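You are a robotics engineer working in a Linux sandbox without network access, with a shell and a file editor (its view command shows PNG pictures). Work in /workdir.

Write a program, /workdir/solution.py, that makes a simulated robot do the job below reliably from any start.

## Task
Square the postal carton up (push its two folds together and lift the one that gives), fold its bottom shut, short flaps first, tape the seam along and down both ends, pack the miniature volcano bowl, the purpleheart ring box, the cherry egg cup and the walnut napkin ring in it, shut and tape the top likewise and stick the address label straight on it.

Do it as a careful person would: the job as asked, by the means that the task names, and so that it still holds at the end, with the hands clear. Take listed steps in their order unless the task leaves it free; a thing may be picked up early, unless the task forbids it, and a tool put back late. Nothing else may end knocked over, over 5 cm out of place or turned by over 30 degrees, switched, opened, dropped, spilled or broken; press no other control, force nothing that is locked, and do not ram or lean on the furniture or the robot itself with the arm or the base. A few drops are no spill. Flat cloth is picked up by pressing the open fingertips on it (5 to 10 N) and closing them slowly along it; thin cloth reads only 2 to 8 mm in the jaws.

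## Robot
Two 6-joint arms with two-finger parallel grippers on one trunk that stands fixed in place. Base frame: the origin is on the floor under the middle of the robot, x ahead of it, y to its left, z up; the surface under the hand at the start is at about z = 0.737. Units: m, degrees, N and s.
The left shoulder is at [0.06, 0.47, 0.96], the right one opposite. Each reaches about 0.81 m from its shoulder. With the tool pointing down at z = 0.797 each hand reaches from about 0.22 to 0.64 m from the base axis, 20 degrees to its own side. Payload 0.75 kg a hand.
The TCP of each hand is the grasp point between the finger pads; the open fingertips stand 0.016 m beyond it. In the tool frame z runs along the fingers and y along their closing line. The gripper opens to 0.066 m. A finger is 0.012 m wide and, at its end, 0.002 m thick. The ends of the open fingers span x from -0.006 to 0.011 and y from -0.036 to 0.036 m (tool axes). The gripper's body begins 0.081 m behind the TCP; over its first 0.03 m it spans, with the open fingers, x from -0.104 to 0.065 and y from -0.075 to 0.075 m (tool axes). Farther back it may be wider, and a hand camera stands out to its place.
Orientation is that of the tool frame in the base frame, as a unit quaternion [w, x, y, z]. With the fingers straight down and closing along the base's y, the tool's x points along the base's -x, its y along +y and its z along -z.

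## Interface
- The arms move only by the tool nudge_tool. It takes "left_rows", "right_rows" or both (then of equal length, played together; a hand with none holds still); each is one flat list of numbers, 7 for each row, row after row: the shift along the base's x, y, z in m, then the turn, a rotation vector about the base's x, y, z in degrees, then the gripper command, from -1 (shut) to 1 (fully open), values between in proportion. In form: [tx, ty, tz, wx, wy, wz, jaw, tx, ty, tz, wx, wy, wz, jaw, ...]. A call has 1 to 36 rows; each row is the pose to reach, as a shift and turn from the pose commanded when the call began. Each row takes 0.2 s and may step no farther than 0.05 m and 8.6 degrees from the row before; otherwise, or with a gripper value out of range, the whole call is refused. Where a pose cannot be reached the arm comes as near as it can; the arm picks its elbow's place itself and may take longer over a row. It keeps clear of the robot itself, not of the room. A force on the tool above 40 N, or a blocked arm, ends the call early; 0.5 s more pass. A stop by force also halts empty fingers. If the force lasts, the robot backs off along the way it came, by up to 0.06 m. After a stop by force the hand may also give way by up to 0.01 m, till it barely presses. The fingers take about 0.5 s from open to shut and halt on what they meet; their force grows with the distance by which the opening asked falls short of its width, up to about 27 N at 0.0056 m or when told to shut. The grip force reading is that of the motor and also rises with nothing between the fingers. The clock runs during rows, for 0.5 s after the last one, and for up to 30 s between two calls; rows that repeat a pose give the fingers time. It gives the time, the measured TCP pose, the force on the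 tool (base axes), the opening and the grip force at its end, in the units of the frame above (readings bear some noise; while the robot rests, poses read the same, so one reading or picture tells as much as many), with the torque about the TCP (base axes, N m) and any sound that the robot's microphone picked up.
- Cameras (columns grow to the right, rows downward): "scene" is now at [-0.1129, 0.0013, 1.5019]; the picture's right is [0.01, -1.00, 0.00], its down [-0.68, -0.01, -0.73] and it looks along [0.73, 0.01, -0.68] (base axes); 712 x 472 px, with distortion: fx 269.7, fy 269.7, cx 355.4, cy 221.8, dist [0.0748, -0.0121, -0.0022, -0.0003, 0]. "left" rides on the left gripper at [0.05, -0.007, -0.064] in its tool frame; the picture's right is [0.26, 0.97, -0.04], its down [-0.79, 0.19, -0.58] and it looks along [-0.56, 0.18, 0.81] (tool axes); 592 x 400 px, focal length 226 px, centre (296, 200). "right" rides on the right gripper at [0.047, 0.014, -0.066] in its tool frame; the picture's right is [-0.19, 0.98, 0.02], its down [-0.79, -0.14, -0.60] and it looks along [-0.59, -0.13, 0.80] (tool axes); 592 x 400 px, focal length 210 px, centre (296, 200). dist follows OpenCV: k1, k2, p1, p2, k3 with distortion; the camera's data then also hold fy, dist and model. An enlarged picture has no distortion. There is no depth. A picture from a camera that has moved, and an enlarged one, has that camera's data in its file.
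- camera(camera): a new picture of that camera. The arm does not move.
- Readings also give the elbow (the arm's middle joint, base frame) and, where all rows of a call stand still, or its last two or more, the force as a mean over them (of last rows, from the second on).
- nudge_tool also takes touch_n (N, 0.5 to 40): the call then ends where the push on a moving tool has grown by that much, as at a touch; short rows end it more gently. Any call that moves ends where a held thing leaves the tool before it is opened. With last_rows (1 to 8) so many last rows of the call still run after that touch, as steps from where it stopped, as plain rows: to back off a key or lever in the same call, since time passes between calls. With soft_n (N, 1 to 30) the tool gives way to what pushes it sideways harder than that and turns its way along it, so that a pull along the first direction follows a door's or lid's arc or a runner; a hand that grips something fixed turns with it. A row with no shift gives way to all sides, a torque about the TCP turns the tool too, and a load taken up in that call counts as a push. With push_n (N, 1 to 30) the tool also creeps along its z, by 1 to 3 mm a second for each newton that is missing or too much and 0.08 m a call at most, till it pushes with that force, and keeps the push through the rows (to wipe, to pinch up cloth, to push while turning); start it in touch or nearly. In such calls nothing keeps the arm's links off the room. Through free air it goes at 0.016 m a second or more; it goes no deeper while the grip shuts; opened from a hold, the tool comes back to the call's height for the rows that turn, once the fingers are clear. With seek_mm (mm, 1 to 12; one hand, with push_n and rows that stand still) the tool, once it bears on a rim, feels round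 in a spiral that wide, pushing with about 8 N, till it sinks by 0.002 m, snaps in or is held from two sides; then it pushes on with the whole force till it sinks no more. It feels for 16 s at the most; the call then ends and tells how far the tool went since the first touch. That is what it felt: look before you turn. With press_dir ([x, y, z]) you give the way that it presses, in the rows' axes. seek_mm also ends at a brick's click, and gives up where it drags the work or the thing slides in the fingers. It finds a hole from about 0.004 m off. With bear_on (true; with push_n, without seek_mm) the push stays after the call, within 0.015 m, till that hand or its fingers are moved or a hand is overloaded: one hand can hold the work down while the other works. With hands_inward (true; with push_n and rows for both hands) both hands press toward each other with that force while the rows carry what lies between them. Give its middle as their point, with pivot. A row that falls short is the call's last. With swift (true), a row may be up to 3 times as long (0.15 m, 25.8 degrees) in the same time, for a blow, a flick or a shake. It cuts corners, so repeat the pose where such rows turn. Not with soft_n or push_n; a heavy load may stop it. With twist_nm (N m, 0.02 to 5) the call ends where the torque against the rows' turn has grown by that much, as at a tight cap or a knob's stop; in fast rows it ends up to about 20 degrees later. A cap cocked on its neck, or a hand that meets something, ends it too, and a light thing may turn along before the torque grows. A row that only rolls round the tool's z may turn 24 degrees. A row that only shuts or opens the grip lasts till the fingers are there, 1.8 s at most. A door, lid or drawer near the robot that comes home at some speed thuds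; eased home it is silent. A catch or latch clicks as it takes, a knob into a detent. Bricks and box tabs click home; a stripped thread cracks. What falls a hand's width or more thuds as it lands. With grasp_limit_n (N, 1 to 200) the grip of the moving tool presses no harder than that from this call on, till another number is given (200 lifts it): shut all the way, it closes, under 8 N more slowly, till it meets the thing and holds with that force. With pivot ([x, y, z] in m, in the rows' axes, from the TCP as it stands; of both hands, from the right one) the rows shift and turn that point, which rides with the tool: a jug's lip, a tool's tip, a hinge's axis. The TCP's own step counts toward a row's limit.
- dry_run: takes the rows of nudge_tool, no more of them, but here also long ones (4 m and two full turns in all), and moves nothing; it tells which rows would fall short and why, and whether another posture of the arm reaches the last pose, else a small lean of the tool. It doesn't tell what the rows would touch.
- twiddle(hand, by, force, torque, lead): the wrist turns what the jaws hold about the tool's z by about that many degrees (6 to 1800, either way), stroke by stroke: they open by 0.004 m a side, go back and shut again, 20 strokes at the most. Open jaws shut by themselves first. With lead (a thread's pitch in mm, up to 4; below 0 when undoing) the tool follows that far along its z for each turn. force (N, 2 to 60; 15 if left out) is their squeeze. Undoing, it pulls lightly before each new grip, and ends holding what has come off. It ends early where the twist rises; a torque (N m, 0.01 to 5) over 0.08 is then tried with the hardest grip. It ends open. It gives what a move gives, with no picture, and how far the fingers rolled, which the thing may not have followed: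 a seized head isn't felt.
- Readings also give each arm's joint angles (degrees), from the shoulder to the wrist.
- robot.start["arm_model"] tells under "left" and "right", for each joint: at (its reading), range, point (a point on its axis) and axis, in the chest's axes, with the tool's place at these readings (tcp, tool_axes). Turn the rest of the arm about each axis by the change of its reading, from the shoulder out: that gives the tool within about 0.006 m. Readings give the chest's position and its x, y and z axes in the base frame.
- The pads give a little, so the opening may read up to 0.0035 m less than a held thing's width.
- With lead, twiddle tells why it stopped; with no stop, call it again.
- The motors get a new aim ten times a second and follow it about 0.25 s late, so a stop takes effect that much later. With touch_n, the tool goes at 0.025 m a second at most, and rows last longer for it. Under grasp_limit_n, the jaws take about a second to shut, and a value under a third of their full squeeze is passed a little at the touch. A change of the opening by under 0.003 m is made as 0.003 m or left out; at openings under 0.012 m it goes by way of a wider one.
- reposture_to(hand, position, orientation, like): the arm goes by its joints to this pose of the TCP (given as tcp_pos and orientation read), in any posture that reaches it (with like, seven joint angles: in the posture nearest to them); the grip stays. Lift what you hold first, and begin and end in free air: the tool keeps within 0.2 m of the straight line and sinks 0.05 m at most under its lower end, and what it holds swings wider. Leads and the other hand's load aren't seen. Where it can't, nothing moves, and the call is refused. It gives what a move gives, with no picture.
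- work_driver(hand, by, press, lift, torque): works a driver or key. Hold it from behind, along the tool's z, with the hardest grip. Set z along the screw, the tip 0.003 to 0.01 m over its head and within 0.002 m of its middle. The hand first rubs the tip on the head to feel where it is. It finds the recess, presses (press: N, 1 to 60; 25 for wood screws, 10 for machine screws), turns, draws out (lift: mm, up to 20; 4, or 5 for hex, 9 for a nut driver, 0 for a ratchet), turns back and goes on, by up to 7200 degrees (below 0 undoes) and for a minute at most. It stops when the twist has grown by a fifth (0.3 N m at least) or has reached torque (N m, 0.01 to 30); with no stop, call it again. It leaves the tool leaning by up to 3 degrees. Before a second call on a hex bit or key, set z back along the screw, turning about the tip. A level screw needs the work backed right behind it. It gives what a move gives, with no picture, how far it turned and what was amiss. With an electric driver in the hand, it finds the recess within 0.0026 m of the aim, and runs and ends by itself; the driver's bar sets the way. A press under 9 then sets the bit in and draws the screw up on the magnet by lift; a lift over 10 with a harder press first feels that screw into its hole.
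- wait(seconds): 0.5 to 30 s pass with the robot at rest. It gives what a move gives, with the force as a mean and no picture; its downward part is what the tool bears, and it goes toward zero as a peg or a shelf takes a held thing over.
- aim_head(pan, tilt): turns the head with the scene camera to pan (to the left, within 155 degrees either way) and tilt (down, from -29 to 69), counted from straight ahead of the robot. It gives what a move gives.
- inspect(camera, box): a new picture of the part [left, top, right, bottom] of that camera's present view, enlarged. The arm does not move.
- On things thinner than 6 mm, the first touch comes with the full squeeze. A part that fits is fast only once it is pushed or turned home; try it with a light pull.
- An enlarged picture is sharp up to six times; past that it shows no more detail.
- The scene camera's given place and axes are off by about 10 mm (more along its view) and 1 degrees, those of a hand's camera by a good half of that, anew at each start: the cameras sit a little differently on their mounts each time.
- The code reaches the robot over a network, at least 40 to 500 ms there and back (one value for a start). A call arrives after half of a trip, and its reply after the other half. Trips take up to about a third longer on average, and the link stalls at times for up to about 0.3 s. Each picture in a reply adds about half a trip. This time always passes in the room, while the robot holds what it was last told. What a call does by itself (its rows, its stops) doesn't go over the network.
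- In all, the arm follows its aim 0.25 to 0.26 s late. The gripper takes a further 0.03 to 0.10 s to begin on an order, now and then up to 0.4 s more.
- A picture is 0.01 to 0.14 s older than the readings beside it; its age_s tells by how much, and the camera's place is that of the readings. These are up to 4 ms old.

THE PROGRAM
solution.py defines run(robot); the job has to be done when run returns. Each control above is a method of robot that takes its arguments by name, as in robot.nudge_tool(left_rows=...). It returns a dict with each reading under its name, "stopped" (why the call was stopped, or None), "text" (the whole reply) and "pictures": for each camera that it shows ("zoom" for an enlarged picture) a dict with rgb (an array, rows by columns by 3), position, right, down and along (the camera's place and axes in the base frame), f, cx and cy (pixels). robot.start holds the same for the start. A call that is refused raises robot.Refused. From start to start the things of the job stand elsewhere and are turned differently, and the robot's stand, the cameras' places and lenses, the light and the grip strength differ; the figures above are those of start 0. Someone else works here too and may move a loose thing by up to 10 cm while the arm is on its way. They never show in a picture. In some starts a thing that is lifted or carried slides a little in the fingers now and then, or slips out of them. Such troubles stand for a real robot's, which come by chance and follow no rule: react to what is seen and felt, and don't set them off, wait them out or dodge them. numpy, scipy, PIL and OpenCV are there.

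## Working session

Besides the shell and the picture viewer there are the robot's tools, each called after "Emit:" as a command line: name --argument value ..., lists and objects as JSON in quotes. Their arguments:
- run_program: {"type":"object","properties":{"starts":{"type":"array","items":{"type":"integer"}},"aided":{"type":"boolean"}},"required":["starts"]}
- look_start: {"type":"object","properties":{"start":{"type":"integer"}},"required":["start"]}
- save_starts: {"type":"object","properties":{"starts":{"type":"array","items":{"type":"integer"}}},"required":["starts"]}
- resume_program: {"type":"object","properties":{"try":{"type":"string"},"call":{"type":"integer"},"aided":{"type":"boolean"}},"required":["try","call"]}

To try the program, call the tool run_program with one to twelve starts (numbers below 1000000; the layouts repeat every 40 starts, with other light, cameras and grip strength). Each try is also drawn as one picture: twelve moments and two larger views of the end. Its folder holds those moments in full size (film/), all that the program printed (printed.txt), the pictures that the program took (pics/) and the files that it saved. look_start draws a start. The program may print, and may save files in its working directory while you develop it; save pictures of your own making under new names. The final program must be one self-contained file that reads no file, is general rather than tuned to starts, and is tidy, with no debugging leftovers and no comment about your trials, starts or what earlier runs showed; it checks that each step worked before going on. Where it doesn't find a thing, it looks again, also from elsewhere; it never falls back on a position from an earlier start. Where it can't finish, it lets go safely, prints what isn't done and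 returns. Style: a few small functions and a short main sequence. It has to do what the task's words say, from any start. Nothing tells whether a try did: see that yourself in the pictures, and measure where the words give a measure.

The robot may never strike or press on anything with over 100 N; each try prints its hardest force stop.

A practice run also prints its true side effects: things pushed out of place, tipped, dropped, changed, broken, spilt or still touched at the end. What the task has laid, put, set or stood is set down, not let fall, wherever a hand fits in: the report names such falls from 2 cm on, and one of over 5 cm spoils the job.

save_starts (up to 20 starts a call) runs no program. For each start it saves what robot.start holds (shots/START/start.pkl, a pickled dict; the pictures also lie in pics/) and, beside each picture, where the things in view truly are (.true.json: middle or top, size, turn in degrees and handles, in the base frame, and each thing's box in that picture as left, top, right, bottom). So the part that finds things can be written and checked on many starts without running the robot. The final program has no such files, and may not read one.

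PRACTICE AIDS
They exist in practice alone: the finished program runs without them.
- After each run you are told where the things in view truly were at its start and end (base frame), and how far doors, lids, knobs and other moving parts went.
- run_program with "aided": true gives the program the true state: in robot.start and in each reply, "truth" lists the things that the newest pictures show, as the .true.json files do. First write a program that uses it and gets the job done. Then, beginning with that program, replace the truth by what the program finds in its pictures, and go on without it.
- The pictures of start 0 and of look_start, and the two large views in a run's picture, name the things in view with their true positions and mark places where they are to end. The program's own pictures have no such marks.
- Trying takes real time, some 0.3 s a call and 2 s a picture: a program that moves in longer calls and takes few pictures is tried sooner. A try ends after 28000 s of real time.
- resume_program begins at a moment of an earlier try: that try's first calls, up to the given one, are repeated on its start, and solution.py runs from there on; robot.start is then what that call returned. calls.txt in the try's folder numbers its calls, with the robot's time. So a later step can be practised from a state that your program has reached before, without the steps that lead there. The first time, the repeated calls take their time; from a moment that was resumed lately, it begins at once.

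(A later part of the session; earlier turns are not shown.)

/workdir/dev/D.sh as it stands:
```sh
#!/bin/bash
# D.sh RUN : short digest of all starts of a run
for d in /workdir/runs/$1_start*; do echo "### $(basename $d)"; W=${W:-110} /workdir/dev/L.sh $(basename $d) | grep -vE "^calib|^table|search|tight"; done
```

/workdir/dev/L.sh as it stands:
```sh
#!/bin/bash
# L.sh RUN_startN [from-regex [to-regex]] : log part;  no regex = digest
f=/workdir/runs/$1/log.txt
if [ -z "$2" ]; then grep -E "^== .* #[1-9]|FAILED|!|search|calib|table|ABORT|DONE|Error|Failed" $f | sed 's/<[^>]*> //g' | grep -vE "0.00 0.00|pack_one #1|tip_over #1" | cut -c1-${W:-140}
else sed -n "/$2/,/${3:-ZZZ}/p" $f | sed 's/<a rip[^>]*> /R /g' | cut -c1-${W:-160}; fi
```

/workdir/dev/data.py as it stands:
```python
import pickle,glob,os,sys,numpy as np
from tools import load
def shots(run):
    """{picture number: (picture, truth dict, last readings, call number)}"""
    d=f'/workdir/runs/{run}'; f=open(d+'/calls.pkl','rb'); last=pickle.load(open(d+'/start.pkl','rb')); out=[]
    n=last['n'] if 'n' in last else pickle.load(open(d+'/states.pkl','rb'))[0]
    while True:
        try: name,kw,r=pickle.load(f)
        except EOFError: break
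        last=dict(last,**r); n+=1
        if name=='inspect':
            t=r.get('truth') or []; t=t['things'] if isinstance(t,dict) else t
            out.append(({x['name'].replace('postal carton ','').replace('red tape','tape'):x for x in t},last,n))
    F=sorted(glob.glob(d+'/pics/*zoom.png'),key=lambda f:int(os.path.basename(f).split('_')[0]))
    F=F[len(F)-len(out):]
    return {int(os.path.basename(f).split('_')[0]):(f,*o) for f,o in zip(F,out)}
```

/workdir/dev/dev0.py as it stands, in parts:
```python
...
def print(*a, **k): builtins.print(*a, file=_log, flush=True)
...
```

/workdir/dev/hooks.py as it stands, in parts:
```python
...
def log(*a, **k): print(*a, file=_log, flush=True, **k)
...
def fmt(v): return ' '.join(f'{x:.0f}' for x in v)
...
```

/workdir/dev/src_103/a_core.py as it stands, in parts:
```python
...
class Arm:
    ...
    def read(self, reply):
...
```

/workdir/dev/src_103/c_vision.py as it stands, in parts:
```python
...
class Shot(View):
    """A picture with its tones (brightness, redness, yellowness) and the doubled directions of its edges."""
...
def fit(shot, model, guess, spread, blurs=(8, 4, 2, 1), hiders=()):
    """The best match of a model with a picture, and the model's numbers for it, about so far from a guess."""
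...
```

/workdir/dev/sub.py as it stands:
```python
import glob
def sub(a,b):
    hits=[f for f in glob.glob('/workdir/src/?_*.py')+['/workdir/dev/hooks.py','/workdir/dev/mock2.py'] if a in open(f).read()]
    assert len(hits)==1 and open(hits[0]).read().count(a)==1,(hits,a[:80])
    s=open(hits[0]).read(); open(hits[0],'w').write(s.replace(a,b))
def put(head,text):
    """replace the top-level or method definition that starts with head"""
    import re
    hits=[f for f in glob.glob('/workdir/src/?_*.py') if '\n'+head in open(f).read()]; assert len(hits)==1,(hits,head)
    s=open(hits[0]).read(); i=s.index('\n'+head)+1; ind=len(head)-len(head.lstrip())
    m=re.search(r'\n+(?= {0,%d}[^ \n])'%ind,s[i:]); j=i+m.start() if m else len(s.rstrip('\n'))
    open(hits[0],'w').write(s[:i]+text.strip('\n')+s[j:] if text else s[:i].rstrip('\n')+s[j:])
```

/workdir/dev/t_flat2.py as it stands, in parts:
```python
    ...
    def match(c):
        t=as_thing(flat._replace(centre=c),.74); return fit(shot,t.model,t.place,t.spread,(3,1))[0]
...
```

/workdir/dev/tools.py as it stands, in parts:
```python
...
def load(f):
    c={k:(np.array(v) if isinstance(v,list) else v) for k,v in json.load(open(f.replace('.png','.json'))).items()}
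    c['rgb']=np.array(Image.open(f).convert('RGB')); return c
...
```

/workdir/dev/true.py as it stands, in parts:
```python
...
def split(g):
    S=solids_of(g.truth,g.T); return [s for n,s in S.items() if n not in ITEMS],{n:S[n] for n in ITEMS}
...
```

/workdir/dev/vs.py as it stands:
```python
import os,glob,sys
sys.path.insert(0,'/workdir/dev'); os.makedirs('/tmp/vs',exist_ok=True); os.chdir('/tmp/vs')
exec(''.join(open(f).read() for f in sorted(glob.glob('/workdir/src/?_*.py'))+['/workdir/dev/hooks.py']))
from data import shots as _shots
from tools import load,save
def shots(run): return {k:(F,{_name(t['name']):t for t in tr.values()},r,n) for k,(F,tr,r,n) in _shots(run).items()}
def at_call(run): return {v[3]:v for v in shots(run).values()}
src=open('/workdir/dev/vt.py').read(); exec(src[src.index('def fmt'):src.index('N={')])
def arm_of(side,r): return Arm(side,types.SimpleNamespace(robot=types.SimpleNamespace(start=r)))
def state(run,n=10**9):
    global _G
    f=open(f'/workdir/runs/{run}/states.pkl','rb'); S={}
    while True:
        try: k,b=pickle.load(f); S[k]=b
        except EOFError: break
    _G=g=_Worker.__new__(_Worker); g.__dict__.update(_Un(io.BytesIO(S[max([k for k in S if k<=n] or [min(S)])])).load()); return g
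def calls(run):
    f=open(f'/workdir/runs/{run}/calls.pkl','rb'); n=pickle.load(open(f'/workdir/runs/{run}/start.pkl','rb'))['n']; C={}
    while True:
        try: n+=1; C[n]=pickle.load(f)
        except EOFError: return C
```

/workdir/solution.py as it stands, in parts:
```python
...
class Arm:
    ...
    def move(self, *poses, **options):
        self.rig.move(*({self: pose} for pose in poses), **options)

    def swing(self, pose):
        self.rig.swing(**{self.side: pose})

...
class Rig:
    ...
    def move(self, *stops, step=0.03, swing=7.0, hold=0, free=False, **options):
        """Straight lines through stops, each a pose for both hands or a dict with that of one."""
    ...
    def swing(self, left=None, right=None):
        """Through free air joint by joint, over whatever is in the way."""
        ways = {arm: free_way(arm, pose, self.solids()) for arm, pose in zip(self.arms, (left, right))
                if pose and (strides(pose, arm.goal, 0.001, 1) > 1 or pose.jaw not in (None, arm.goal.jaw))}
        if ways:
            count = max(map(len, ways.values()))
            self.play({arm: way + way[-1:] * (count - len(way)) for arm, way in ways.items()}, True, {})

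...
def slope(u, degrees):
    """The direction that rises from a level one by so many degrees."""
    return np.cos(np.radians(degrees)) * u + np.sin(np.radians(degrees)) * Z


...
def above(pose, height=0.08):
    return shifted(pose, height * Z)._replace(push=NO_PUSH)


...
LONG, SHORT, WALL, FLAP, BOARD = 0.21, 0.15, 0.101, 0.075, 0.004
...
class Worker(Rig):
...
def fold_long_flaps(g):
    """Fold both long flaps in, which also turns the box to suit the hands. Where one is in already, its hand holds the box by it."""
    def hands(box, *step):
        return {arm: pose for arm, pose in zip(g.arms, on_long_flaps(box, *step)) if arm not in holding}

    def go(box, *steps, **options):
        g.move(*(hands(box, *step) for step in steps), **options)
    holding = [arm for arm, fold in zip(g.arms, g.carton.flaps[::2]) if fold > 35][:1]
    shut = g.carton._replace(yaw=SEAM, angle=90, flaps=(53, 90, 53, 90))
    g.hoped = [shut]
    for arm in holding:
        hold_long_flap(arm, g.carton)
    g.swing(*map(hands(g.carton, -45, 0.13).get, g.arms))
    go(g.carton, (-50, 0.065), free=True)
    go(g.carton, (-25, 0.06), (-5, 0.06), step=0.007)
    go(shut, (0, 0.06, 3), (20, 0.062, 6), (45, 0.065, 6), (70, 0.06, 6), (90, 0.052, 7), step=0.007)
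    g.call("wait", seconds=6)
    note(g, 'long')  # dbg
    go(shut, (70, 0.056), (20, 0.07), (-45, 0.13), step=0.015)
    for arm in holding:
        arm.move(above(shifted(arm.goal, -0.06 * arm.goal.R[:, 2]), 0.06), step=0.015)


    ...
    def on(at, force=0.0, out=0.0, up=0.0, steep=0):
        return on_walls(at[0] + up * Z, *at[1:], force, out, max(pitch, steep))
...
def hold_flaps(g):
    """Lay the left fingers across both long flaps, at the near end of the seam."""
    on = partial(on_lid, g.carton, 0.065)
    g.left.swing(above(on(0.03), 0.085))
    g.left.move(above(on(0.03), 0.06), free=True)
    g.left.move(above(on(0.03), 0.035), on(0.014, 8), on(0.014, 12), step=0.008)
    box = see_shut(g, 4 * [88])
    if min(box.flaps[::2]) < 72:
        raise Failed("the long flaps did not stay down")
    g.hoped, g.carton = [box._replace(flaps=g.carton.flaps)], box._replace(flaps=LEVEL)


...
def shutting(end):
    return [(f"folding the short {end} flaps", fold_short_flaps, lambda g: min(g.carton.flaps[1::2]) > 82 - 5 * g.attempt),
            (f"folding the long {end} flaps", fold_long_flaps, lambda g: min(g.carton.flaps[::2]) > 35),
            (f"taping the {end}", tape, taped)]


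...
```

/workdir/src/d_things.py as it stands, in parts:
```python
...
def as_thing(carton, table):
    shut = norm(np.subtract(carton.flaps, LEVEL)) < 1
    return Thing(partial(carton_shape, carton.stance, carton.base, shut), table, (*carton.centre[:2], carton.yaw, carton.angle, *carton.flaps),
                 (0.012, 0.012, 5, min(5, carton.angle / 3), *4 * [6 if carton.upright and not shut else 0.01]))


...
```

```bash
cd /workdir/dev && export OMP_NUM_THREADS=1 && cat > t_hold.py <<'E'
from vs import *
import re
for f in sorted(glob.glob('/workdir/runs/11*/log.txt')+glob.glob('/workdir/runs/107*/log.txt'),reverse=True):
    T=open(f).read().split('\n'); run=f.split('/')[3]; S=None; prev=None
    for i,l in enumerate(T):
        m=re.match(r'^ +(\d+) carton (0\.\d+) ([^|]*)\|',l)
        if not m: continue
        v=list(map(float,m[3].split()))
        if ' held ' in T[i-1] and prev:
            S=S or at_call(run); n=int(m[1]); g=state(run,n); shot=Shot(load(S[n][0]),g.head.error)
            c=g.carton._replace(centre=np.array([prev[0]/1000,prev[1]/1000,g.carton.centre[2]]),yaw=prev[2],angle=prev[3])
            R=[]
            for fl in ((88,88,88,88),(88,88,min(prev[6],53),88)):
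                t=as_thing(c._replace(flaps=fl),g.table); R.append(fit(shot,t.model,t.place,t.spread))
            print(run,n,f'{R[0][0]-R[1][0]:.2f} | {R[0][0]:.2f} {fmt(R[0][1][2:])} | {R[1][0]:.2f} {fmt(R[1][1][2:])} | was {m[2]} {fmt(v[2:])} |',l.split('|')[1][20:],flush=True)
        prev=v
E
timeout 570 python3 t_hold.py > /tmp/hold.txt; wc -l /tmp/hold.txt; sort -k3 -n /tmp/hold.txt | head -16 | cut -c1-170
```

```text
102 /tmp/hold.txt
118_start286 872 -0.18 | 0.24 -35 81 90 88 92 88 | 0.41 -27 88 88 90 33 91 | was 0.28 -35 80 98 100 39 87 | lt 90 a 88 bb90 bl90 tb30 tf88 tl92 tr90
118_start286 1036 -0.12 | 0.28 -30 88 93 91 83 85 | 0.40 -29 88 87 90 33 84 | was 0.29 -30 88 93 100 82 85 | lt 89 a 88 bb90 bl90 tb30 tf86 tl92 tr89
118_start286 951 -0.12 | 0.26 -40 83 94 83 92 86 | 0.38 -34 88 91 84 32 85 | was 0.42 -34 88 91 110 32 85 | 90 a 88 bb90 bl90 tb30 tf90 tl93 tr90
118_start286 723 -0.11 | 0.30 -20 88 83 90 92 87 | 0.41 -21 88 83 89 42 89 | was 0.23 -29 80 87 87 75 90 | lt 90 a 88 bb90 bl90 tb39 tf84 tl91 tr89
118_start286 999 -0.10 | 0.27 -23 88 89 89 84 86 | 0.38 -23 88 88 90 32 90 | was 0.38 -23 88 88 90 32 89 | 90 a 88 bb90 bl90 tb30 tf88 tl91 tr90
118_start286 916 -0.08 | 0.30 -27 88 92 90 81 87 | 0.38 -27 88 91 90 32 87 | was 0.38 -28 88 92 90 32 87 | 90 a 88 bb90 bl90 tb30 tf90 tl94 tr90
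111_start234 715 -0.06 | 0.22 -18 90 90 88 85 92 | 0.27 -17 85 87 88 41 89 | was 0.24 -18 90 91 88 85 78 | 90 a 89 bb90 bl90 tb90 tf90 tl90 tr90
107_start235 576 -0.04 | 0.29 -18 90 91 81 90 84 | 0.32 -18 91 90 81 80 89 | was 0.39 -18 90 91 110 90 89 | t 90 a 89 bb90 bl90 tb90 tf84 tl90 tr90
116_start254 578 -0.04 | 0.23 -17 90 88 82 89 78 | 0.27 -17 90 81 90 78 88 | was 0.28 -17 89 93 100 89 88 |  90 a 88 bb90 bl90 tb90 tf79 tl90 tr90
107_start231 717 -0.03 | 0.28 -19 89 87 89 86 90 | 0.31 -18 89 87 88 43 94 | was 0.31 -19 89 87 88 90 91 | 90 a 89 bb90 bl90 tb90 tf90 tl91 tr90
107_start200 628 -0.02 | 0.22 -18 90 88 81 90 78 | 0.24 -17 90 85 85 78 83 | was 0.29 -17 89 82 91 89 89 | 90 a 89 bb90 bl90 tb90 tf80 tl90 tr90
107_start219 529 -0.02 | 0.20 -16 90 88 81 89 87 | 0.22 -17 89 84 83 76 81 | was 0.28 -17 89 83 110 91 88 | t 90 a 88 bb90 bl90 tb90 tf79 tl90 tr90
116_start243 577 -0.01 | 0.25 -17 90 83 82 90 80 | 0.26 -17 91 83 81 76 80 | was 0.31 -17 90 82 91 89 90 |  90 a 89 bb90 bl90 tb90 tf79 tl90 tr90
116_start253 332 -0.01 | 0.35 -17 93 93 89 88 78 | 0.35 -17 93 82 89 79 87 | was 0.39 -17 93 81 89 88 110 |  90 a 88 bb90 bf79 bl93 br92
107_start207 571 0.00 | 0.33 -17 90 90 93 89 83 | 0.32 -17 90 82 89 79 76 | was 0.35 -17 89 94 110 90 90 | t 90 a 89 bb90 bl90 tb90 tf79 tl90 tr90
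107_start212 256 0.00 | 0.38 -18 93 87 89 87 80 | 0.38 -18 93 90 89 85 87 | was 0.39 -18 93 90 100 88 85 | t 90 a 88 bb90 bf84 bl91 br91
```

```bash
cd /workdir/dev && export OMP_NUM_THREADS=1 && python3 - <<'E'
from sub import *
sub('''    on = partial(on_lid, g.carton, 0.065)
    g.left.swing(above(on(0.03), 0.085))
    g.left.move(above(on(0.03), 0.06), free=True)
    g.left.move(above(on(0.03), 0.035), on(0.014, 8), on(0.014, 12), step=0.008)
''','''    on, (inward, _, up) = partial(on_lid, g.carton, 0.065), FLAP * slope(X, 90 - min(g.carton.flaps[2], 53))
    past_edge = above(on(SHORT / 2 - inward + 0.015), up)
    g.left.swing(above(past_edge, 0.04))
    g.left.move(above(past_edge, 0.015), free=True)
    g.left.move(above(past_edge, -0.01), on(0.014, 8), on(0.014, 12), step=0.008)
''')
sub('''lambda g: min(g.carton.flaps[::2]) > 35)''','''lambda g: min(g.carton.flaps[::2]) > 48 - 6 * g.attempt)''')
sub('''    holding = [arm for arm, fold in zip(g.arms, g.carton.flaps[::2]) if fold > 35][:1]
''','''    holding = [g.arms[np.argmax(g.carton.flaps[::2])]] if max(g.carton.flaps[::2]) > 35 else []
''')
E
cat b.sh; ./b.sh 99 118_start286 858 && wc -l ../solution.py; ./D.sh 118 | tail -44 | cut -c1-170
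```

```text
#!/bin/bash
# usage: b.sh [STOP] [RUN CALL]   (dev build)   |  b.sh final
cd /workdir
if [ "$1" == final ]; then cat src/?_*.py | grep -v '# dbg$' > solution.py
else cat src/?_*.py dev/hooks.py > solution.py; echo "STOP = ${1:-99}" >> solution.py
 [ -n "$2" ] && { dev/res.py $2 $3; cat dev/st.py >> solution.py; }
fi
python3 -m py_compile solution.py
/workdir/runs/118_start286 858
1853 ../solution.py
== 5 tip_over #2 call 458 t 859 cpu 85
  !! limit 461 left -1 sing 79 33 71 0 37 92 79 2 run_code:88/tip_over:1262/carry_box:1228
  !! limit 462 left -2 sing 77 34 72 0 35 93 77 3 run_code:88/tip_over:1262/carry_box:1229
  !! limit 463 left -1 sing 73 35 60 0 70 103 73 -111 run_code:88/tip_over:1262/carry_box:1230
  !! centre box -33 18 -26 0
  ! 661 stopped in row 27 (left hand): the held thing left the tool
  !! centre box -5 -3 -34 -60
  !! fallen gun 509 -293 793 5 5 -100
  !! fallen gun 409 -412 737 0 0 100
DONE
### 118_start295
  ! 234 left hand out of reach, approached as far as the arm can: row 9 (row 9: the arm would meet the robot's
  237 FAILED a move was cut short @1112: 343 -59 746 yaw -71 tilt 1 a 58  | l -0 0 -0 F -2 1 -2 g 66 | r 0 -2 
== 0 square_up #1 call 245 t 487 cpu 49
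  ! 299 left hand out of reach, approached as far as the arm can: row 1 (row 1: the arm would meet the robot's
  302 FAILED a move was cut short @1112: 345 -62 746 yaw -71 tilt 2 a 98  | l -0 0 0 F -3 4 4 g 66 | r 0 0 0 F
== 0 square_up #2 call 310 t 630 cpu 63
DONE
### 118_start311
  !! no better spot ring box
  !! no better spot ring box
  ! 248 stopped in row 17 (right hand): the force on the tool passed its limit at 44 N (the readings are from 
  251 FAILED a move was cut short @1112: 367 -211 736 yaw -95 tilt 1 a 135 tb-14 | l 1 1 -0 F 3 -2 -1 g 66 | r
  ! 443 the right forearm leant on something, up to 20 N
  !! centre box -42 10 -23 0
  ! 453 stopped in row 5 (left hand): the force on the tool passed its limit at 40 N (the readings are from af
  456 FAILED a move was cut short @1244: 370 -71 785 yaw -19 tilt 90 a 90 bb90 bf90 br90 tb-24 tf-20 tl48 | l 
  !! centre box -44 15 -19 0
  ! 469 stopped in row 6 (left hand): the force on the tool passed its limit at 41 N (the readings are from af
  472 FAILED a move was cut short @1244: 364 -66 785 yaw -16 tilt 90 a 90 bb90 bf90 br90 tb-24 tf-20 tl48 | l 
== 8 pack_one #2 call 480 t 948 cpu 94
  !! centre box -45 19 -16 0
  ! 485 stopped in row 7 (left hand): the force on the tool passed its limit at 40 N (the readings are from af
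  488 FAILED a move was cut short @1244: 375 -70 785 yaw -16 tilt 90 a 90 bb90 bf90 br90 tb-24 tf-20 tl48 | l 
== 8 pack_one #3 call 496 t 983 cpu 97
  !! centre box -35 14 -16 0
== 8 pack_one #4 call 533 t 1054 cpu 106
  !! centre box -28 8 -20 0
  !! centre box -30 10 -18 0
  606 FAILED the napkin ring was moved @939: 394 -78 785 yaw -21 tilt 90 a 90 tb-24
== 9 pack_one #2 call 614 t 1219 cpu 124
  ! 677 stopped in row 27 (left hand): the held thing left the tool
  !! centre box -25 -9 -19 0
DONE
```

Emit:
resume_program --try "118_start286" --call 858 --aided true

```text
start 286: the program ran to its end; ended at 1912 s after 327 calls; force stops 0; side effects: none; picture: runs/119_start286/film.png
truly, at the start (base frame, m): postal carton middle [0.479, -0.125, 0.744], turned -95.0 degrees; miniature volcano bowl middle [0.376, 0.147, 0.752], turned 165.0 degrees; postal carton inside top [0.435, -0.122, 0.821], turned -95.0 degrees; purpleheart ring box middle [0.394, 0.031, 0.762], turned 65.0 degrees; cherry egg cup middle [0.481, 0.004, 0.761], turned -99.0 degrees; walnut napkin ring middle [0.478, 0.109, 0.759], turned -178.0 degrees; address label middle [0.615, 0.064, 0.817], turned -95.0 degrees; postal carton back bottom flap middle [0.378, -0.267, 0.753], turned to 0.0 degrees (shut 90.0, open 0.0); postal carton front bottom flap middle [0.39, -0.118, 0.744], turned to 0.0 degrees (shut 90.0, open 0.0); postal carton left bottom flap middle [0.397, -0.088, 0.75], turned to 0.0 degrees (shut 90.0, open 0.0); postal carton back wall middle [0.467, -0.275, 0.753], turned to 178.0 degrees (shut 90.0, open 0.0); postal carton left wall middle [0.481, -0.095, 0.75], turned to 2.0 degrees (shut 90.0, open 0.0); postal carton back top flap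 middle [0.555, -0.282, 0.753], turned to 0.0 degrees (shut 90.0, open 0.0); postal carton front top flap middle [0.568, -0.132, 0.744], turned to 0.0 degrees (shut 90.0, open 0.0); postal carton left top flap middle [0.566, -0.102, 0.75], turned to 0.0 degrees (shut 90.0, open 0.0); red tape gun middle [0.477, -0.479, 0.771], turned 37.0 degrees
truly, at the end (base frame, m): postal carton middle [0.426, -0.053, 0.794], turned -21.0 degrees; miniature volcano bowl middle [0.371, -0.082, 0.759], turned -79.0 degrees; postal carton inside top [0.399, -0.125, 0.75], turned -21.0 degrees; purpleheart ring box middle [0.423, -0.103, 0.768], turned 37.0 degrees; cherry egg cup middle [0.386, -0.141, 0.765], turned 51.0 degrees; walnut napkin ring middle [0.434, -0.165, 0.766], turned 43.0 degrees; address label middle [0.415, -0.099, 0.847], turned -111.0 degrees; dovetail jaw middle [0.401, 0.435, 0.756], turned -32.0 degrees; dovetail jaw middle [0.44, 0.519, 0.756], turned 114.0 degrees; red tape gun middle [0.486, -0.474, 0.771], turned 39.0 degrees; postal carton back top flap middle [0.389, -0.163, 0.845], turned to 90.1 degrees (shut 90.0, open 0.0); postal carton back wall middle [0.375, -0.198, 0.795], turned to 91.5 degrees (shut 90.0, open 0.0); screw rack middle [0.558, 0.278, 0.761], turned -84.0 degrees; postal carton right top flap middle [0.465, -0.151, 0.841], turned to 90.0 degrees (shut 90.0, open 0.0); dovetail jaw middle [0.572, 0.606, 0.756], turned 63.0 degrees; red hex key middle [0.658, 0.288, 0.799], turned -84.0 degrees
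truly, parts that move: postal carton back bottom flap turns from 90 (shut) to 0 (open) degrees: 0 at the start, -6.9 to 90.4 on the way, 90 at the end; postal carton front bottom flap turns from 90 (shut) to 0 (open) degrees: 0 at the start, -1.4 to 90.4 on the way, 90 at the end; postal carton left bottom flap turns from 90 (shut) to 0 (open) degrees: 0 at the start, 0 to 150.9 on the way, 89.7 at the end; postal carton back wall turns from 90 (shut) to 0 (open) degrees: 178 at the start, 45 to 178 on the way, 91.5 at the end; postal carton left wall turns from 90 (shut) to 0 (open) degrees: 2 at the start, 2 to 135 on the way, 88.5 at the end; postal carton back top flap turns from 90 (shut) to 0 (open) degrees: 0 at the start, -47.9 to 90.3 on the way, 90.1 at the end; postal carton front top flap turns from 90 (shut) to 0 (open) degrees: 0 at the start, -32 to 90.3 on the way, 90.3 at the end; postal carton left top flap turns from 90 (shut) to 0 (open) degrees: 0 at the start, -0.3 to 155.4 on the way, 90 at the end
```

```bash
cd /workdir/runs; for r in 118_start295 118_start311 118_start293; do echo "### $r"; awk '/^== 1 /{exit} {print}' $r/log.txt | grep -vE "search|grip:|put:|cup 0|bowl 0|ring 0|box 0" | cut -c1-200 | head -48; done
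```

```text
### 118_start295
calib 56 0.55 1.6 | -5 -1 3 -12 -1 10 | -2 -2 0 3 13 4 -10 2 2 -1 | 2 -3 -0 1 -4 6 -10 -1 -2 1
  89 carton 0.42 459 -159 4 2 -0 -0 0 0 | e ? yaw 5 tilt 0 a -1 
  104 carton 0.44 457 -159 4 2 0 -0 0 0 | e ? yaw 5 tilt 0 a -1 
  106 tape gun 0.78 452 -382 -22 | e -4 -2 yaw -22
  108 label feeder 0.82 494 71 -0 | e -6 -3 yaw -90
  110 screw rack 0.44 421 254 -27 | e -5 -4 yaw -117
table edge 230 2
table e 3.6
== 0 square_up #0 call 128 t 222 cpu 24
  place 457 -159 4 -> 360 -140 -75 bench 400 -125 745
  shift napkin ring left 302 143 745 -> 280 210 745 0 -29 -28 -27 -27 -26 -25 -25 -24 -23 -22 -21 -21 ease 100 100 -1.00
  shift volcano bowl left 393 30 745 -> 360 210 745 60 -117 -114 -106 -104 -101 -100 -96 -91 -91 -89 -77 -61 ease 100 68 -1.00
  shift egg cup left 308 2 745 -> 440 160 745 -80 -137 -137 -136 -129 -121 -114 -104 -100 -100 -96 -89 -61 ease 100 28 -0.98
  slide -9 -49 -87 0.04
  189 carton 0.32 457 -159 4 2 -0 -0 0 0 | e -5 -2 yaw 5 tilt 0 a 2 
  194 carton 0.45 419 -164 -37 2 0 0 -0 -0 | e ? yaw -37 tilt 0 a -1 
  place 419 -164 -37 -> 360 -140 -75 bench 400 -125 745
  slide -4 -25 -97 0
  196 carton 0.35 418 -164 -37 2 0 -0 -0 -0 | e -5 -2 yaw -37 tilt 0 a 2 
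  201 carton 0.38 360 -146 -63 2 0 -0 0 -0 | e ? yaw -63 tilt 0 a -1 
  place 360 -146 -63 -> 360 -140 -75 bench 400 -125 745
  slide -4 -25 -97 0
  206 carton 0.39 360 -146 -63 2 0 -0 -0 -0 | e ? yaw -63 tilt 0 a -1 
  212 carton 0.42 362 -137 -72 2 0 -0 -0 0 | e ? yaw -72 tilt 0 a -1 
  214 carton 0.36 362 -137 -72 2 -0 -0 -0 -0 | e -5 -2 yaw -72 tilt 0 a 2 
  231 up -4 2 force 25 span 0.348: 341 -57 743 yaw -71 tilt 0 a 5  | l 0 0 2 F -8 18 8 g 66 | r -3 11 -0 F 6 -21 -2 g 43
  233 span 0.351: 338 -59 747 yaw -70 tilt 2 a 30  | l -3 1 1 F -6 8 5 g 66 | r -2 4 -1 F 2 -7 -2 g 43
  ! 234 left hand out of reach, approached as far as the arm can: row 9 (row 9: the arm would meet the robot's body; short by 0.004 m and 
  237 FAILED a move was cut short @1112: 343 -59 746 yaw -71 tilt 1 a 58  | l -0 0 -0 F -2 1 -2 g 66 | r 0 -2 -0 F -2 -2 -1 g 43
  245 carton 0.38 355 -126 -74 19 0 0 -0 0 | e ? yaw -74 tilt 0 a -1 
== 0 square_up #1 call 245 t 487 cpu 49
  place 356 -130 -74 -> 360 -140 -75 bench 400 -125 745
  slide -4 -25 -97 0
  247 carton 0.34 355 -126 -74 19 0 0 0 0 | e -4 -2 yaw -74 tilt 0 a 19 
  252 carton 0.43 362 -139 -74 3 -0 0 -0 -0 | e ? yaw -74 tilt 0 a -1 
  place 362 -139 -74 -> 360 -140 -75 bench 400 -125 745
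  slide -4 -25 -97 0
  254 carton 0.35 362 -139 -74 3 -0 0 -0 -0 | e -5 -3 yaw -74 tilt 0 a 3 
  259 carton 0.43 361 -140 -74 2 0 0 -0 -0 | e ? yaw -74 tilt 0 a -1 
  place 361 -140 -74 -> 360 -140 -75 bench 400 -125 745
  slide -4 -25 -97 0
  261 carton 0.34 361 -140 -74 2 0 0 -0 -0 | e -5 -2 yaw -74 tilt 0 a 2 
  266 carton 0.42 359 -139 -74 2 -0 0 0 0 | e ? yaw -74 tilt 0 a -1 
  268 carton 0.37 359 -139 -74 2 -0 0 0 0 | e -5 -2 yaw -74 tilt 0 a 2 
  287 up -9 2 force 25 span 0.347: 340 -59 743 yaw -73 tilt 0 a 9  | l 4 1 6 F -8 21 7 g 66 | r -2 8 0 F 6 -22 1 g 43
  289 span 0.346: 338 -62 744 yaw -72 tilt 0 a 40  | l 1 -0 5 F -6 7 7 g 66 | r -2 7 -2 F 0 -6 -2 g 43
  294 rest: 342 -62 745 yaw -72 tilt 1 a 32  | l 4 1 6 F -1 4 9 g 66 | r 0 -1 -1 F 5 2 -0 g 66
  296 fork: 345 -62 746 yaw -71 tilt 2 a 84  | l 4 1 6 F -1 2 9 g 66 | r -1 5 4 F -4 -6 3 g 66
### 118_start311
calib 47 0.62 1.7 | -4 2 10 0 8 18 | 7 -1 -0 0 -32 3 17 2 -0 -1 | 12 -1 0 4 -18 -19 -6 -1 -0 0
  89 carton 0.59 369 -274 -94 1 0 -0 0 0 | e -3 7 yaw -94 tilt 0 a 2 
  108 carton 0.60 372 -277 -94 2 0 -0 0 -0 | e 1 4 yaw -94 tilt 0 a 2 
  110 tape gun 0.80 378 -559 21 | e 2 6 yaw 20
  112 label feeder 0.91 511 -12 -4 | e -1 4 yaw -94
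  114 screw rack 0.73 461 151 11
table edge 224 -1
table e 0.5
== 0 square_up #0 call 132 t 206 cpu 23
  place 372 -277 -94 -> 360 -260 -90 bench 390 -155 734
  shift volcano bowl left 301 41 734 -> 280 100 734 -40 -64 -55 -47 -41 -40 -23 -15 -14 -13 -12 -11 -10 ease 100 92 -1.00
  shift napkin ring left 344 -25 734 -> 500 90 734 -60 -147 -139 -134 -120 -112 -112 -111 -107 -105 -103 -101 -97 ease 87 69 -1.00
  shift ring box left 281 -43 734 -> 330 10 734 0 -127 -126 -125 -124 -122 -121 -118 -116 -113 -111 -110 -85 ease 76 100 -1.00
  slide 61 -35 -71 0
  198 carton 0.46 372 -277 -94 2 0 0 -0 -0 | e 0 4 yaw -94 tilt 0 a 2 
  203 carton 0.61 365 -263 -91 2 0 0 0 0 | e 1 4 yaw -92 tilt 0 a 2 
  place 365 -263 -91 -> 360 -260 -90 bench 390 -155 734
  !! no better spot ring box
  slide 61 -35 -71 0
  207 carton 0.46 365 -263 -91 2 0 0 0 -0 | e 0 4 yaw -92 tilt 0 a 2 
  212 carton 0.61 361 -262 -91 2 0 -0 -0 -0 | e 1 4 yaw -91 tilt 0 a 2 
  place 361 -262 -91 -> 361 -262 -91 bench 390 -155 734
  !! no better spot ring box
  216 carton 0.53 360 -261 -91 2 -0 -0 -0 -0 | e 0 4 yaw -91 tilt 0 a 2 
  235 up -4 1 force 27 span 0.348: 361 -180 735 yaw -91 tilt 0 a 8  | l 3 1 5 F -1 18 5 g 66 | r -3 11 -2 F -2 -20 -1 g 43
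  237 span 0.351: 360 -182 738 yaw -89 tilt 2 a 34  | l 1 2 4 F -8 11 6 g 65 | r 1 4 -2 F -0 -6 -2 g 43
  242 rest: 362 -180 737 yaw -90 tilt 1 a 30  | l 6 3 5 F 1 2 4 g 66 | r 1 -0 -1 F 4 1 -1 g 66
  244 fork: 365 -181 738 yaw -89 tilt 2 a 80  | l 6 3 5 F 0 3 4 g 66 | r 2 3 4 F -4 -5 1 g 66
  246 square: 366 -181 738 yaw -89 tilt 2 a 98 tl8 | l 6 3 6 F 0 5 7 g 66 | r 1 5 4 F -5 -2 20 g 66
  ! 248 stopped in row 17 (right hand): the force on the tool passed its limit at 44 N (the readings are from after the stop)
  251 FAILED a move was cut short @1112: 367 -211 736 yaw -95 tilt 1 a 135 tb-14 | l 1 1 -0 F 3 -2 -1 g 66 | r -1 -1 0 F -3 -2 2 g 66
  259 carton 0.51 362 -191 -96 92 0 0 -0 -0 | e 1 2 yaw -96 tilt 0 a 92 tb-4
### 118_start293
calib 47 0.51 1.9 | 8 1 5 16 0 -20 | 19 3 0 1 -57 -15 -10 -5 -1 -2 | -1 3 -0 3 9 2 43 2 1 1
  89 carton 0.56 359 -200 -93 2 0 0 0 0 | e ? yaw -94 tilt 0 a -1 
  106 carton 0.57 360 -202 -94 2 0 -0 0 0 | e ? yaw -94 tilt 0 a -1 
  108 tape gun 0.85 493 -468 -37 | e -5 6 yaw -37
  110 label feeder 0.91 516 85 9 | e -6 1 yaw -81
  112 screw rack 0.74 452 236 10 | e -5 2 yaw -79
table edge 224 -1
table e -0.9
== 0 square_up #0 call 130 t 197 cpu 24
  place 360 -202 -94 -> 380 -160 -75 bench 400 -125 737
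  shift volcano bowl left 260 102 737 -> 290 190 737 60 -70 -68 -62 -61 -58 -52 -27 -26 -24 -22 -21 -20 ease 100 79 -0.98
  shift napkin ring left 342 68 737 -> 280 80 737 0 -110 -110 -109 -108 -105 -105 -99 -92 -88 -74 -70 -58 ease 100 100 -1.00
  shift ring box right 636 -94 737 -> 330 150 737 40 -143 -123 -113 -108 -102 ease 82 -19 -0.82
  slide 2 -26 -97 0
  203 carton 0.51 360 -201 -94 2 0 -0 0 0 | e -4 4 yaw -94 tilt 0 a 2 
  ! 205 stopped in row 17 (right hand): the force on the tool passed its limit at 40 N (the readings are from after the stop)
  208 FAILED a move was cut short @1110: 389 -88 740 yaw -87 tilt 0 a 2  | l 2 0 1 F 1 -1 -1 g 20 | r 0 -0 0 F 0 0 1 g 19
  216 carton 0.56 388 -160 -87 2 0 -0 0 0 | e ? yaw -87 tilt 0 a -1 
== 0 square_up #1 call 216 t 372 cpu 37
  place 388 -160 -87 -> 380 -160 -75 bench 400 -125 737
  slide -4 -25 -97 0
  218 carton 0.49 388 -160 -87 2 0 -0 0 0 | e -5 3 yaw -87 tilt 0 a 2 
  223 carton 0.60 381 -154 -78 2 -0 0 -0 -0 | e ? yaw -78 tilt 0 a -1 
  place 381 -154 -78 -> 381 -154 -78 bench 400 -125 737
  shift napkin ring left 281 82 737 -> 460 170 737 -40 -137 -118 -104 ease 100 94 -1.00
  245 carton 0.52 381 -154 -78 2 -0 0 0 0 | e -4 3 yaw -78 tilt 0 a 2 
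  261 up -2 1 force 25 span 0.347: 372 -75 740 yaw -78 tilt 0 a 8  | l 3 1 1 F -7 20 7 g 66 | r -3 10 -0 F 6 -20 -2 g 42
  263 span 0.348: 369 -77 742 yaw -77 tilt 0 a 37  | l -1 1 1 F -6 9 4 g 66 | r -2 5 -3 F 1 -4 -3 g 42
  268 rest: 370 -74 740 yaw -79 tilt 0 a 28  | l 6 6 2 F -3 12 15 g 66 | r 1 -0 -1 F 5 2 -2 g 66
  270 fork: 372 -76 741 yaw -78 tilt 0 a 78 bl3 tl2 | l 3 4 2 F -1 6 9 g 66 | r -1 3 2 F -5 -8 2 g 66
  272 square: 374 -81 740 yaw -79 tilt 0 a 96 bl3 tl15 | l 3 1 3 F 0 4 7 g 66 | r 1 0 2 F -3 -6 19 g 66
  276 over: 384 -101 740 yaw -84 tilt 0 a 135 tb-26 | l -2 -0 -0 F 3 -3 -3 g 66 | r 13 -16 8 F -8 -18 25 g 66
  280 carton 0.52 374 -95 -85 93 0 -0 0 -0 | e ? yaw -85 tilt 0 a -1 
```

```bash
cd /workdir && cat src/a_core.py src/b_plan.py
```

```text
"""Square a postal carton up, shut and tape its bottom, pack it, shut and tape its top, and label it."""
import re
from collections import namedtuple
from contextlib import suppress
from functools import partial
from itertools import islice, product, takewhile

import cv2
import numpy as np
from numpy.linalg import norm
from scipy.optimize import least_squares
from scipy.spatial import ConvexHull
from scipy.spatial.transform import Rotation as Rot

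X, Y, Z = np.eye(3)
SIDE = {"left": 1.0, "right": -1.0}


class Failed(Exception):
    """A step of the job could not be done."""


def unit(v):
    v = np.asarray(v, float)
    return v / norm(v)


def turn(axis, degrees):
    return Rot.from_rotvec(unit(axis) * np.radians(degrees)).as_matrix()


def rotvec(R):
    return np.degrees(Rot.from_matrix(R).as_rotvec())


def tool_axes(along, camera_side):
    """Tool orientation with the fingers along one vector and the camera toward the other."""
    z = unit(along)
    x = unit(camera_side - z * (z @ camera_side))
    return np.column_stack([x, np.cross(z, x), z])


DOWN = tool_axes(-Z, -X)
UPPER, FORE, HAND, KINK = 0.306, 0.300, 0.200, 11.3


def joints(side, p, R):
    """Joint angles that put the TCP at this pose, or None if it is out of reach."""
    w = p - HAND * R[:, 2] - np.array([0.06, 0.47 * SIDE[side], 0.96])
    r, d = np.hypot(w[0], w[1]), norm(w)
    if d > UPPER + FORE - 1e-3:
        return None
    yaw = np.degrees(np.arctan2(w[1], w[0]))
    bend = np.degrees(np.arccos((d * d - UPPER ** 2 - FORE ** 2) / (2 * UPPER * FORE)))
    lean = np.degrees(np.arctan2(r, w[2]) - np.arccos((d * d + UPPER ** 2 - FORE ** 2) / (2 * UPPER * d)))
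    F = turn(Z, yaw) @ turn(Y, lean + bend - 90)
    M = F.T @ R @ np.array([[0, 0, -1], [0, 1, 0], [1, 0, 0.]])
    a, b, c = Rot.from_matrix(M).as_euler("XYX", degrees=True)
    s = -SIDE[side]
    return np.array([s * yaw, lean - KINK, 0, bend + KINK, s * a, b, s * c])


def tool_pose(side, q):
    """Pose of the TCP at these joint angles."""
    s = -SIDE[side]
    upper = turn(Z, s * q[0]) @ turn(Y, q[1] + KINK)
    fore = upper @ turn(Y, q[3] - KINK - 90)
    R = fore @ Rot.from_euler("XYX", [s * q[4], q[5], s * q[6]], degrees=True).as_matrix() @ np.array([[0, 0, 1], [0, 1, 0], [-1, 0, 0.]])
    return np.array([0.06, 0.47 * SIDE[side], 0.96]) + UPPER * upper[:, 2] + FORE * fore[:, 0] + HAND * R[:, 2], R


LOW = np.array([-175, -104, -999, 2, -175, -105, -175.])
HIGH = np.array([175, 70, 999, 178, 175, 126, 175.])
STIFFNESS = np.array([72, 210, 1, 210, 65, 100, 7.])
SAG = np.array([0, 2.2, 0, 2.0, 4.0, 2.0, 0])
FRICTION = np.array([0.25, 0.03, 0, 0.38, 0.2, 0.1, 0.35])
LOAD_FRICTION = np.array([0, 1.15, 0, 0.3, 0.5, 0.3, 0])
OPEN, SHUT, NO_PUSH = 1.0, -1.0, np.zeros(3)
Pose = namedtuple("Pose", "p R jaw push", defaults=(None, None, None, NO_PUSH))
Tool = namedtuple("Tool", "tip centre weight")
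FINGERS = Tool(0.016 * Z, 0 * Z, 0.0)


def tip_at(point, R, jaw=None, push=NO_PUSH):
    """The pose that puts the fingertips at a point, pushing with a force."""
    return Pose(point - 0.016 * R[:, 2], R, jaw, push)


def margin(q):
    """Degrees left to the nearest joint limit."""
    return -99.0 if q is None else float(min((q - LOW).min(), (HIGH - q).min()))


def blend(R0, R1, t):
    return Rot.from_rotvec(np.radians(rotvec(R1 @ R0.T)) * t).as_matrix() @ R0


def strides(a, b, step, swing):
    """How many rows it takes from one pose to another."""
    return max(1, int(np.ceil(max(norm(b.p - a.p) / step, norm(rotvec(b.R @ a.R.T)) / swing, norm(b.push - a.push) / 3))))


def between(a, b, count):
    return [Pose(a.p + (b.p - a.p) * t, blend(a.R, b.R, t), b.jaw, a.push + (b.push - a.push) * t)
            for t in np.arange(1, count + 1) / count]


class Arm:
    """One arm: where its hand is, the pose wanted of it, and the pose commanded to get there."""
    tool, error = FINGERS, np.zeros(10)

    def __init__(self, side, rig):
        self.side, self.rig, self.trim = side, rig, np.zeros((2, 7))
        self.read(rig.robot.start)
        self.rest(OPEN)

    def move(self, *poses, **options):
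        self.rig.move(*({self: pose} for pose in poses), **options)

    def swing(self, pose):
        self.rig.swing(**{self.side: pose})

    def pose(self, q):
        """The true pose at these joint readings. The arm's error is an offset for each joint and a shift of its shoulder."""
        p, R = tool_pose(self.side, q + self.error[:7])
        return Pose(p + self.error[7:], R)

    def angles(self, pose):
        q = joints(self.side, pose.p - self.error[7:], pose.R)
        return None if q is None else q - self.error[:7]

    def read(self, reply):
        s = self.side
        if s + "_tcp_pos" in reply:
            p, self.q, self.force = (np.array(reply[s + key], float) for key in ("_tcp_pos", "_joint angles", "_contact_force"))
            self.told, self.gap = Pose(p, Rot.from_quat(np.roll(reply[s + "_orientation"], -1)).as_matrix()), reply[s + "_finger_gap"]
            true, (p, R) = self.pose(self.q), tool_pose(s, self.q)
            self.p, self.R = self.told.p + true.p - p, true.R @ R.T @ self.told.R
            self.tip = self.p + 0.016 * self.R[:, 2]

    def command(self, pose):
        """The pose to command next so that the soft, sticky joints come to rest at the wanted one."""
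        q = self.angles(pose)
        if q is None:
            return pose
        nudged = [self.pose(q + 0.01 * e) for e in np.eye(7)]
        tip, mass, load = (np.degrees([n.p - pose.p + (n.R - pose.R) @ point for n in nudged]) / 0.01
                           for point in (self.tool.tip, -0.11 * Z, self.tool.centre))
        strain = np.degrees((tip @ pose.push + load[:, 2] * self.tool.weight) / STIFFNESS)
        self.way, self.last = np.clip(self.way + (q + 0.2 * strain - self.last) / 0.15, -1, 1), q + 0.2 * strain
        q = q + strain + SAG * mass[:, 2] + (FRICTION + LOAD_FRICTION * np.abs(mass[:, 2])) * self.way
        return Pose(*tool_pose(self.side, np.clip(q + (self.trim * self.shares()).sum(0), LOW + 0.3, HIGH - 0.3)), pose.jaw)

    def shares(self):
        return np.array([1 + self.way, 1 - self.way]) / 2

    def rest(self, jaw):
        """Aim at the pose that the arm is in."""
        self.goal, self.way, self.last = Pose(self.p, self.R, jaw), np.zeros(7), self.angles(self)
        self.last = self.q if self.last is None else self.last
        self.sent = self.command(self.goal)

    def learn(self):
        """After a move in free air, what is missing corrects later moves, mostly those the same way."""
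        wanted, got = self.angles(self.goal), self.angles(self)
        if wanted is not None and got is not None and abs(got[5]) > 12:
            self.trim = np.clip(self.trim + np.clip(wanted - got, -1, 1) * (0.25 + 0.5 * self.shares()), -2.5, 2.5)


class Rig:
    """The robot with its two arms."""

    def __init__(self, robot):
        self.robot = robot
        self.left, self.right = self.arms = Arm("left", self), Arm("right", self)

    def call(self, name, **arguments):
        reply = getattr(self.robot, name)(**arguments)
        self.left.read(reply)
        self.right.read(reply)
        return reply

    def move(self, *stops, step=0.03, swing=7.0, hold=0, free=False, **options):
        """Straight lines through stops, each a pose for both hands or a dict with that of one."""
        rows = {}
        for stop in stops:
            stop = stop if isinstance(stop, dict) else dict(zip(self.arms, stop))
            count = max(strides(rows.setdefault(arm, [arm.goal])[-1], pose, step, swing) for arm, pose in stop.items())
            for arm, pose in stop.items():
                rows[arm] += between(rows[arm][-1], pose, count)
        self.play({arm: r[1:] + r[-1:] * hold for arm, r in rows.items()}, free, options)

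    def swing(self, left=None, right=None):
        """Through free air joint by joint, over whatever is in the way."""
        ways = {arm: free_way(arm, pose, self.solids()) for arm, pose in zip(self.arms, (left, right))
                if pose and (strides(pose, arm.goal, 0.001, 1) > 1 or pose.jaw not in (None, arm.goal.jaw))}
        if ways:
            count = max(map(len, ways.values()))
            self.play({arm: way + way[-1:] * (count - len(way)) for arm, way in ways.items()}, True, {})

    def play(self, poses, free, options):
        rows = {arm: [(arm.goal, arm.sent)] for arm in poses}
        commands = {arm: [arm.command(pose) for pose in poses[arm]] for arm in poses}
        for i in range(len(next(iter(poses.values())))):
            count = max(strides(rows[arm][-1][1], commands[arm][i], 0.049, 8.4) for arm in poses)
            for arm in poses:
                rows[arm] += [(poses[arm][i], c) for c in between(rows[arm][-1][1], commands[arm][i], count)]
        rows = {arm: r[1:] for arm, r in rows.items()}
        while all(rows.values()):
            count = min(len(list(takewhile(lambda row: norm(rotvec(row[1].R @ arm.sent.R.T)) < 140, r[:36])))
                        for arm, r in rows.items())
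            reply = self.call("nudge_tool", **options, **{
                arm.side + "_rows": [float(v) for _, c in r[:count] for v in (*(c.p - arm.sent.p), *rotvec(c.R @ arm.sent.R.T), c.jaw)]
                for arm, r in rows.items()})
            slip = re.search(r"stopped in row (\d+).*left the tool", reply["text"])
            count = min(count, int(slip[1])) if slip else count
            for arm, r in rows.items():
                arm.goal, arm.sent = r[count - 1]
                rows[arm] = r[count:]
            if reply["stopped"] or "out of reach" in reply["text"]:
                for arm in rows if slip else self.arms:
                    self.stay(arm)
                if not slip or any(arm.goal.jaw == SHUT and arm.gap < 0.001 for arm in rows):
                    raise Failed("a thing slipped from the hand" if slip else "a move was cut short")
                return self.play({arm: [pose for pose, _ in r] for arm, r in rows.items()}, False, options)
        for arm in rows if free else ():
            if norm(arm.p - poses[arm][-1].p) > 0.022:
                log('  !! resync', arm.side, fmt(1000 * (arm.p - arm.goal.p)))  # dbg
                self.stay(arm)
                arm.move(poses[arm][-1])
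            arm.learn()

    def stay(self, arm):
        """After a move that was cut short, aim at the pose that the arm has got to."""
        arm.rest(arm.goal.jaw)
        c = arm.sent
        try:
            self.call("reposture_to", hand=arm.side, position=c.p.tolist(), like=arm.q.tolist(),
                      orientation=np.roll(Rot.from_matrix(c.R).as_quat(), 1).tolist())
        except self.robot.Refused:
            arm.sent = arm.told._replace(jaw=c.jaw)


Solid = namedtuple("Solid", "centre along half round top")
PLATFORM = Solid(np.zeros(3), X, (0.165, 0.7), 0.0, 0.835)
TABLE = Solid(np.zeros(3), X, (2, 2), 0.0, 0.75)
TABLE_BACK = Solid(np.array([0.89, 0, 0]), X, (0.2, 1), 0.0, 1.01)
FINGER = np.array([(x * s, y, z, r) for s in (1, -1) for x, y, z, r in (
    (4, 1, 14, 2), (7, 4, 0, 4.5), (9, 7, -15, 7.5), (11, 12, -35, 12), (13, 12, -58, 13))]) / 1000
BODY = np.array([(0, y, z, 18) for y in range(-60, 61, 30) for z in (-89, -118)] + [
    (0, 0, -150, 35), (0, 0, -195, 38), (-42, 0, -125, 18), (-88, 0, -120, 26), (52, 0, -78, 12)]) / 1000


def heading(degrees):
    return turn(Z, degrees) @ X


def bearing(v):
    return np.degrees(np.arctan2(v[1], v[0]))


def slope(u, degrees):
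    """The direction that rises from a level one by so many degrees."""
    return np.cos(np.radians(degrees)) * u + np.sin(np.radians(degrees)) * Z


def axes(along):
    """Level axes: along, to its left, and up."""
    return np.array([[along[0], -along[1], 0], [along[1], along[0], 0], [0, 0, 1]])


def balls(pose):
    """The hand as a set of balls: their centres and radii."""
    finger = FINGER + [0, (pose.jaw + 1) * 0.0165, 0, 0]
    both = np.vstack([finger, finger * [1, -1, 1, 1], BODY])
    return pose.p + both[:, :3] @ pose.R.T, both[:, 3]


def distance(points, solid):
    """How far points are from an upright block with rounded corners."""
    d = np.abs((points - solid.centre) @ axes(solid.along))[..., :2] - solid.half
    side = norm(np.maximum(d, 0), axis=-1) + np.minimum(d.max(-1), 0) - solid.round
    over = points[..., 2] - solid.top
    return np.hypot(np.maximum(side, 0), np.maximum(over, 0)) + np.minimum(np.maximum(side, over), 0)


def clearance(pose, solids):
    centres, radii = balls(pose)
    return min(((distance(centres, solid) - radii).min() for solid in solids), default=1)


def ease(arm, poses, solids=()):
    """Above 0 if the arm reaches these poses and touches nothing; 1 with room to spare."""
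    worst = 1.0
    for pose in poses:
        q = arm.angles(pose)
        if margin(q) < 0:
            return -9.0
        worst = min(worst, margin(q) / 10, (q[3] - 18) / 20, (q[5] - 15) / 12, (165 - abs(q[4])) / 15,
                    (clearance(pose, [PLATFORM]) - 0.011) / 0.005, clearance(pose, solids) / 0.015)
    return worst


def shifted(pose, by):
    return pose._replace(p=pose.p + by)


def above(pose, height=0.08):
    return shifted(pose, height * Z)._replace(push=NO_PUSH)


def moved(pose, R, about, to):
    """A pose that rides on a thing which turns about a point and takes that point to another."""
    return pose._replace(p=to + R @ (pose.p - about), R=R @ pose.R, push=R @ pose.push)


def finger_at(point, R, side, push=NO_PUSH, gap=0.066):
    """The pose that puts the tip of one open finger, that toward a side, at a point."""
    return tip_at(point - gap / 2 * R[:, 1] * np.sign(R[:, 1] @ side), R, gap / 0.033 - 1, push)


def gap(a, b):
    """The level gap from the outline of one block to another block."""
    edge = np.linspace(-1, 1, 13)
    outline = np.array([(*p, 0) for t in edge for s in (-1, 1) for p in ((t, s), (s, t))]) * [*a.half, 0]
    return distance(a.centre + outline @ axes(a.along).T, b._replace(top=9)).min() - a.round


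def bounds(parts, yaw):
    """The upright block around some parts."""
    points = corners(parts) @ turn(Z, yaw)
    low, high = points.min(0), points.max(0)
    half = (high - low)[:2] / 2
    radius = half.min() if parts[0].shape[1] > 4 else 0.0
    return Solid(turn(Z, yaw) @ (*low[:2] + half, low[2]), heading(yaw), half - radius, radius, high[2])


def free_way(arm, pose, solids):
    """The rows that take an arm to a pose by its joints, with the shoulder raised as far as the room asks."""
    q, jaw, solids = arm.angles(pose), arm.goal.jaw if pose.jaw is None else pose.jaw, [PLATFORM, TABLE, *solids]
    if margin(q) < 0:
        raise Failed(f"a place is out of the {arm.side} arm's reach")

    def leg(a, b):
        poses = [arm.pose(angles) for angles in np.linspace(a, b, 9)]
        count = max(strides(*pair, 0.04 / 8, 7.5 / 8) for pair in zip(poses, poses[1:]))
        return [arm.pose(angles)._replace(jaw=jaw) for angles in np.linspace(a, b, count + 1)[1:]]
    ends, ways = [(end.p, clearance(end, solids)) for end in (arm.goal, pose._replace(jaw=jaw))], []
    for lifts in sorted(product((0, 7, 15, 25), repeat=2), key=sum):
        stops = [arm.q, *(np.array([arm.q, q]) - np.outer(lifts, np.eye(7)[1])), q]
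        way = [row for a, b in zip(stops, stops[1:]) if norm(a - b) > 0 for row in leg(a, b)] or [pose._replace(jaw=jaw)]
        lack = max(min(0.035, *(room + 0.15 * norm(row.p - p) for p, room in ends)) - clearance(row, solids) for row in way)
        if lack < 0.004:
            return way
        ways.append((lack + sum(lifts) / 5000, way))
    log('  !! tight swing', arm.side, round(1000 * min(w[0] for w in ways)))  # dbg
    return min(ways, key=lambda way: way[0])[1]


def feel_down(arm, depth=0.02):
    """Lower a hand bit by bit until it bears on something; gives how far it went."""
    before, start = arm.force[2], arm.goal.p[2]
    while arm.force[2] < max(before, 0) + 5 and arm.goal.p[2] > start - depth:
        arm.move(shifted(arm.goal, -0.0025 * Z))
    return start - arm.goal.p[2]
```

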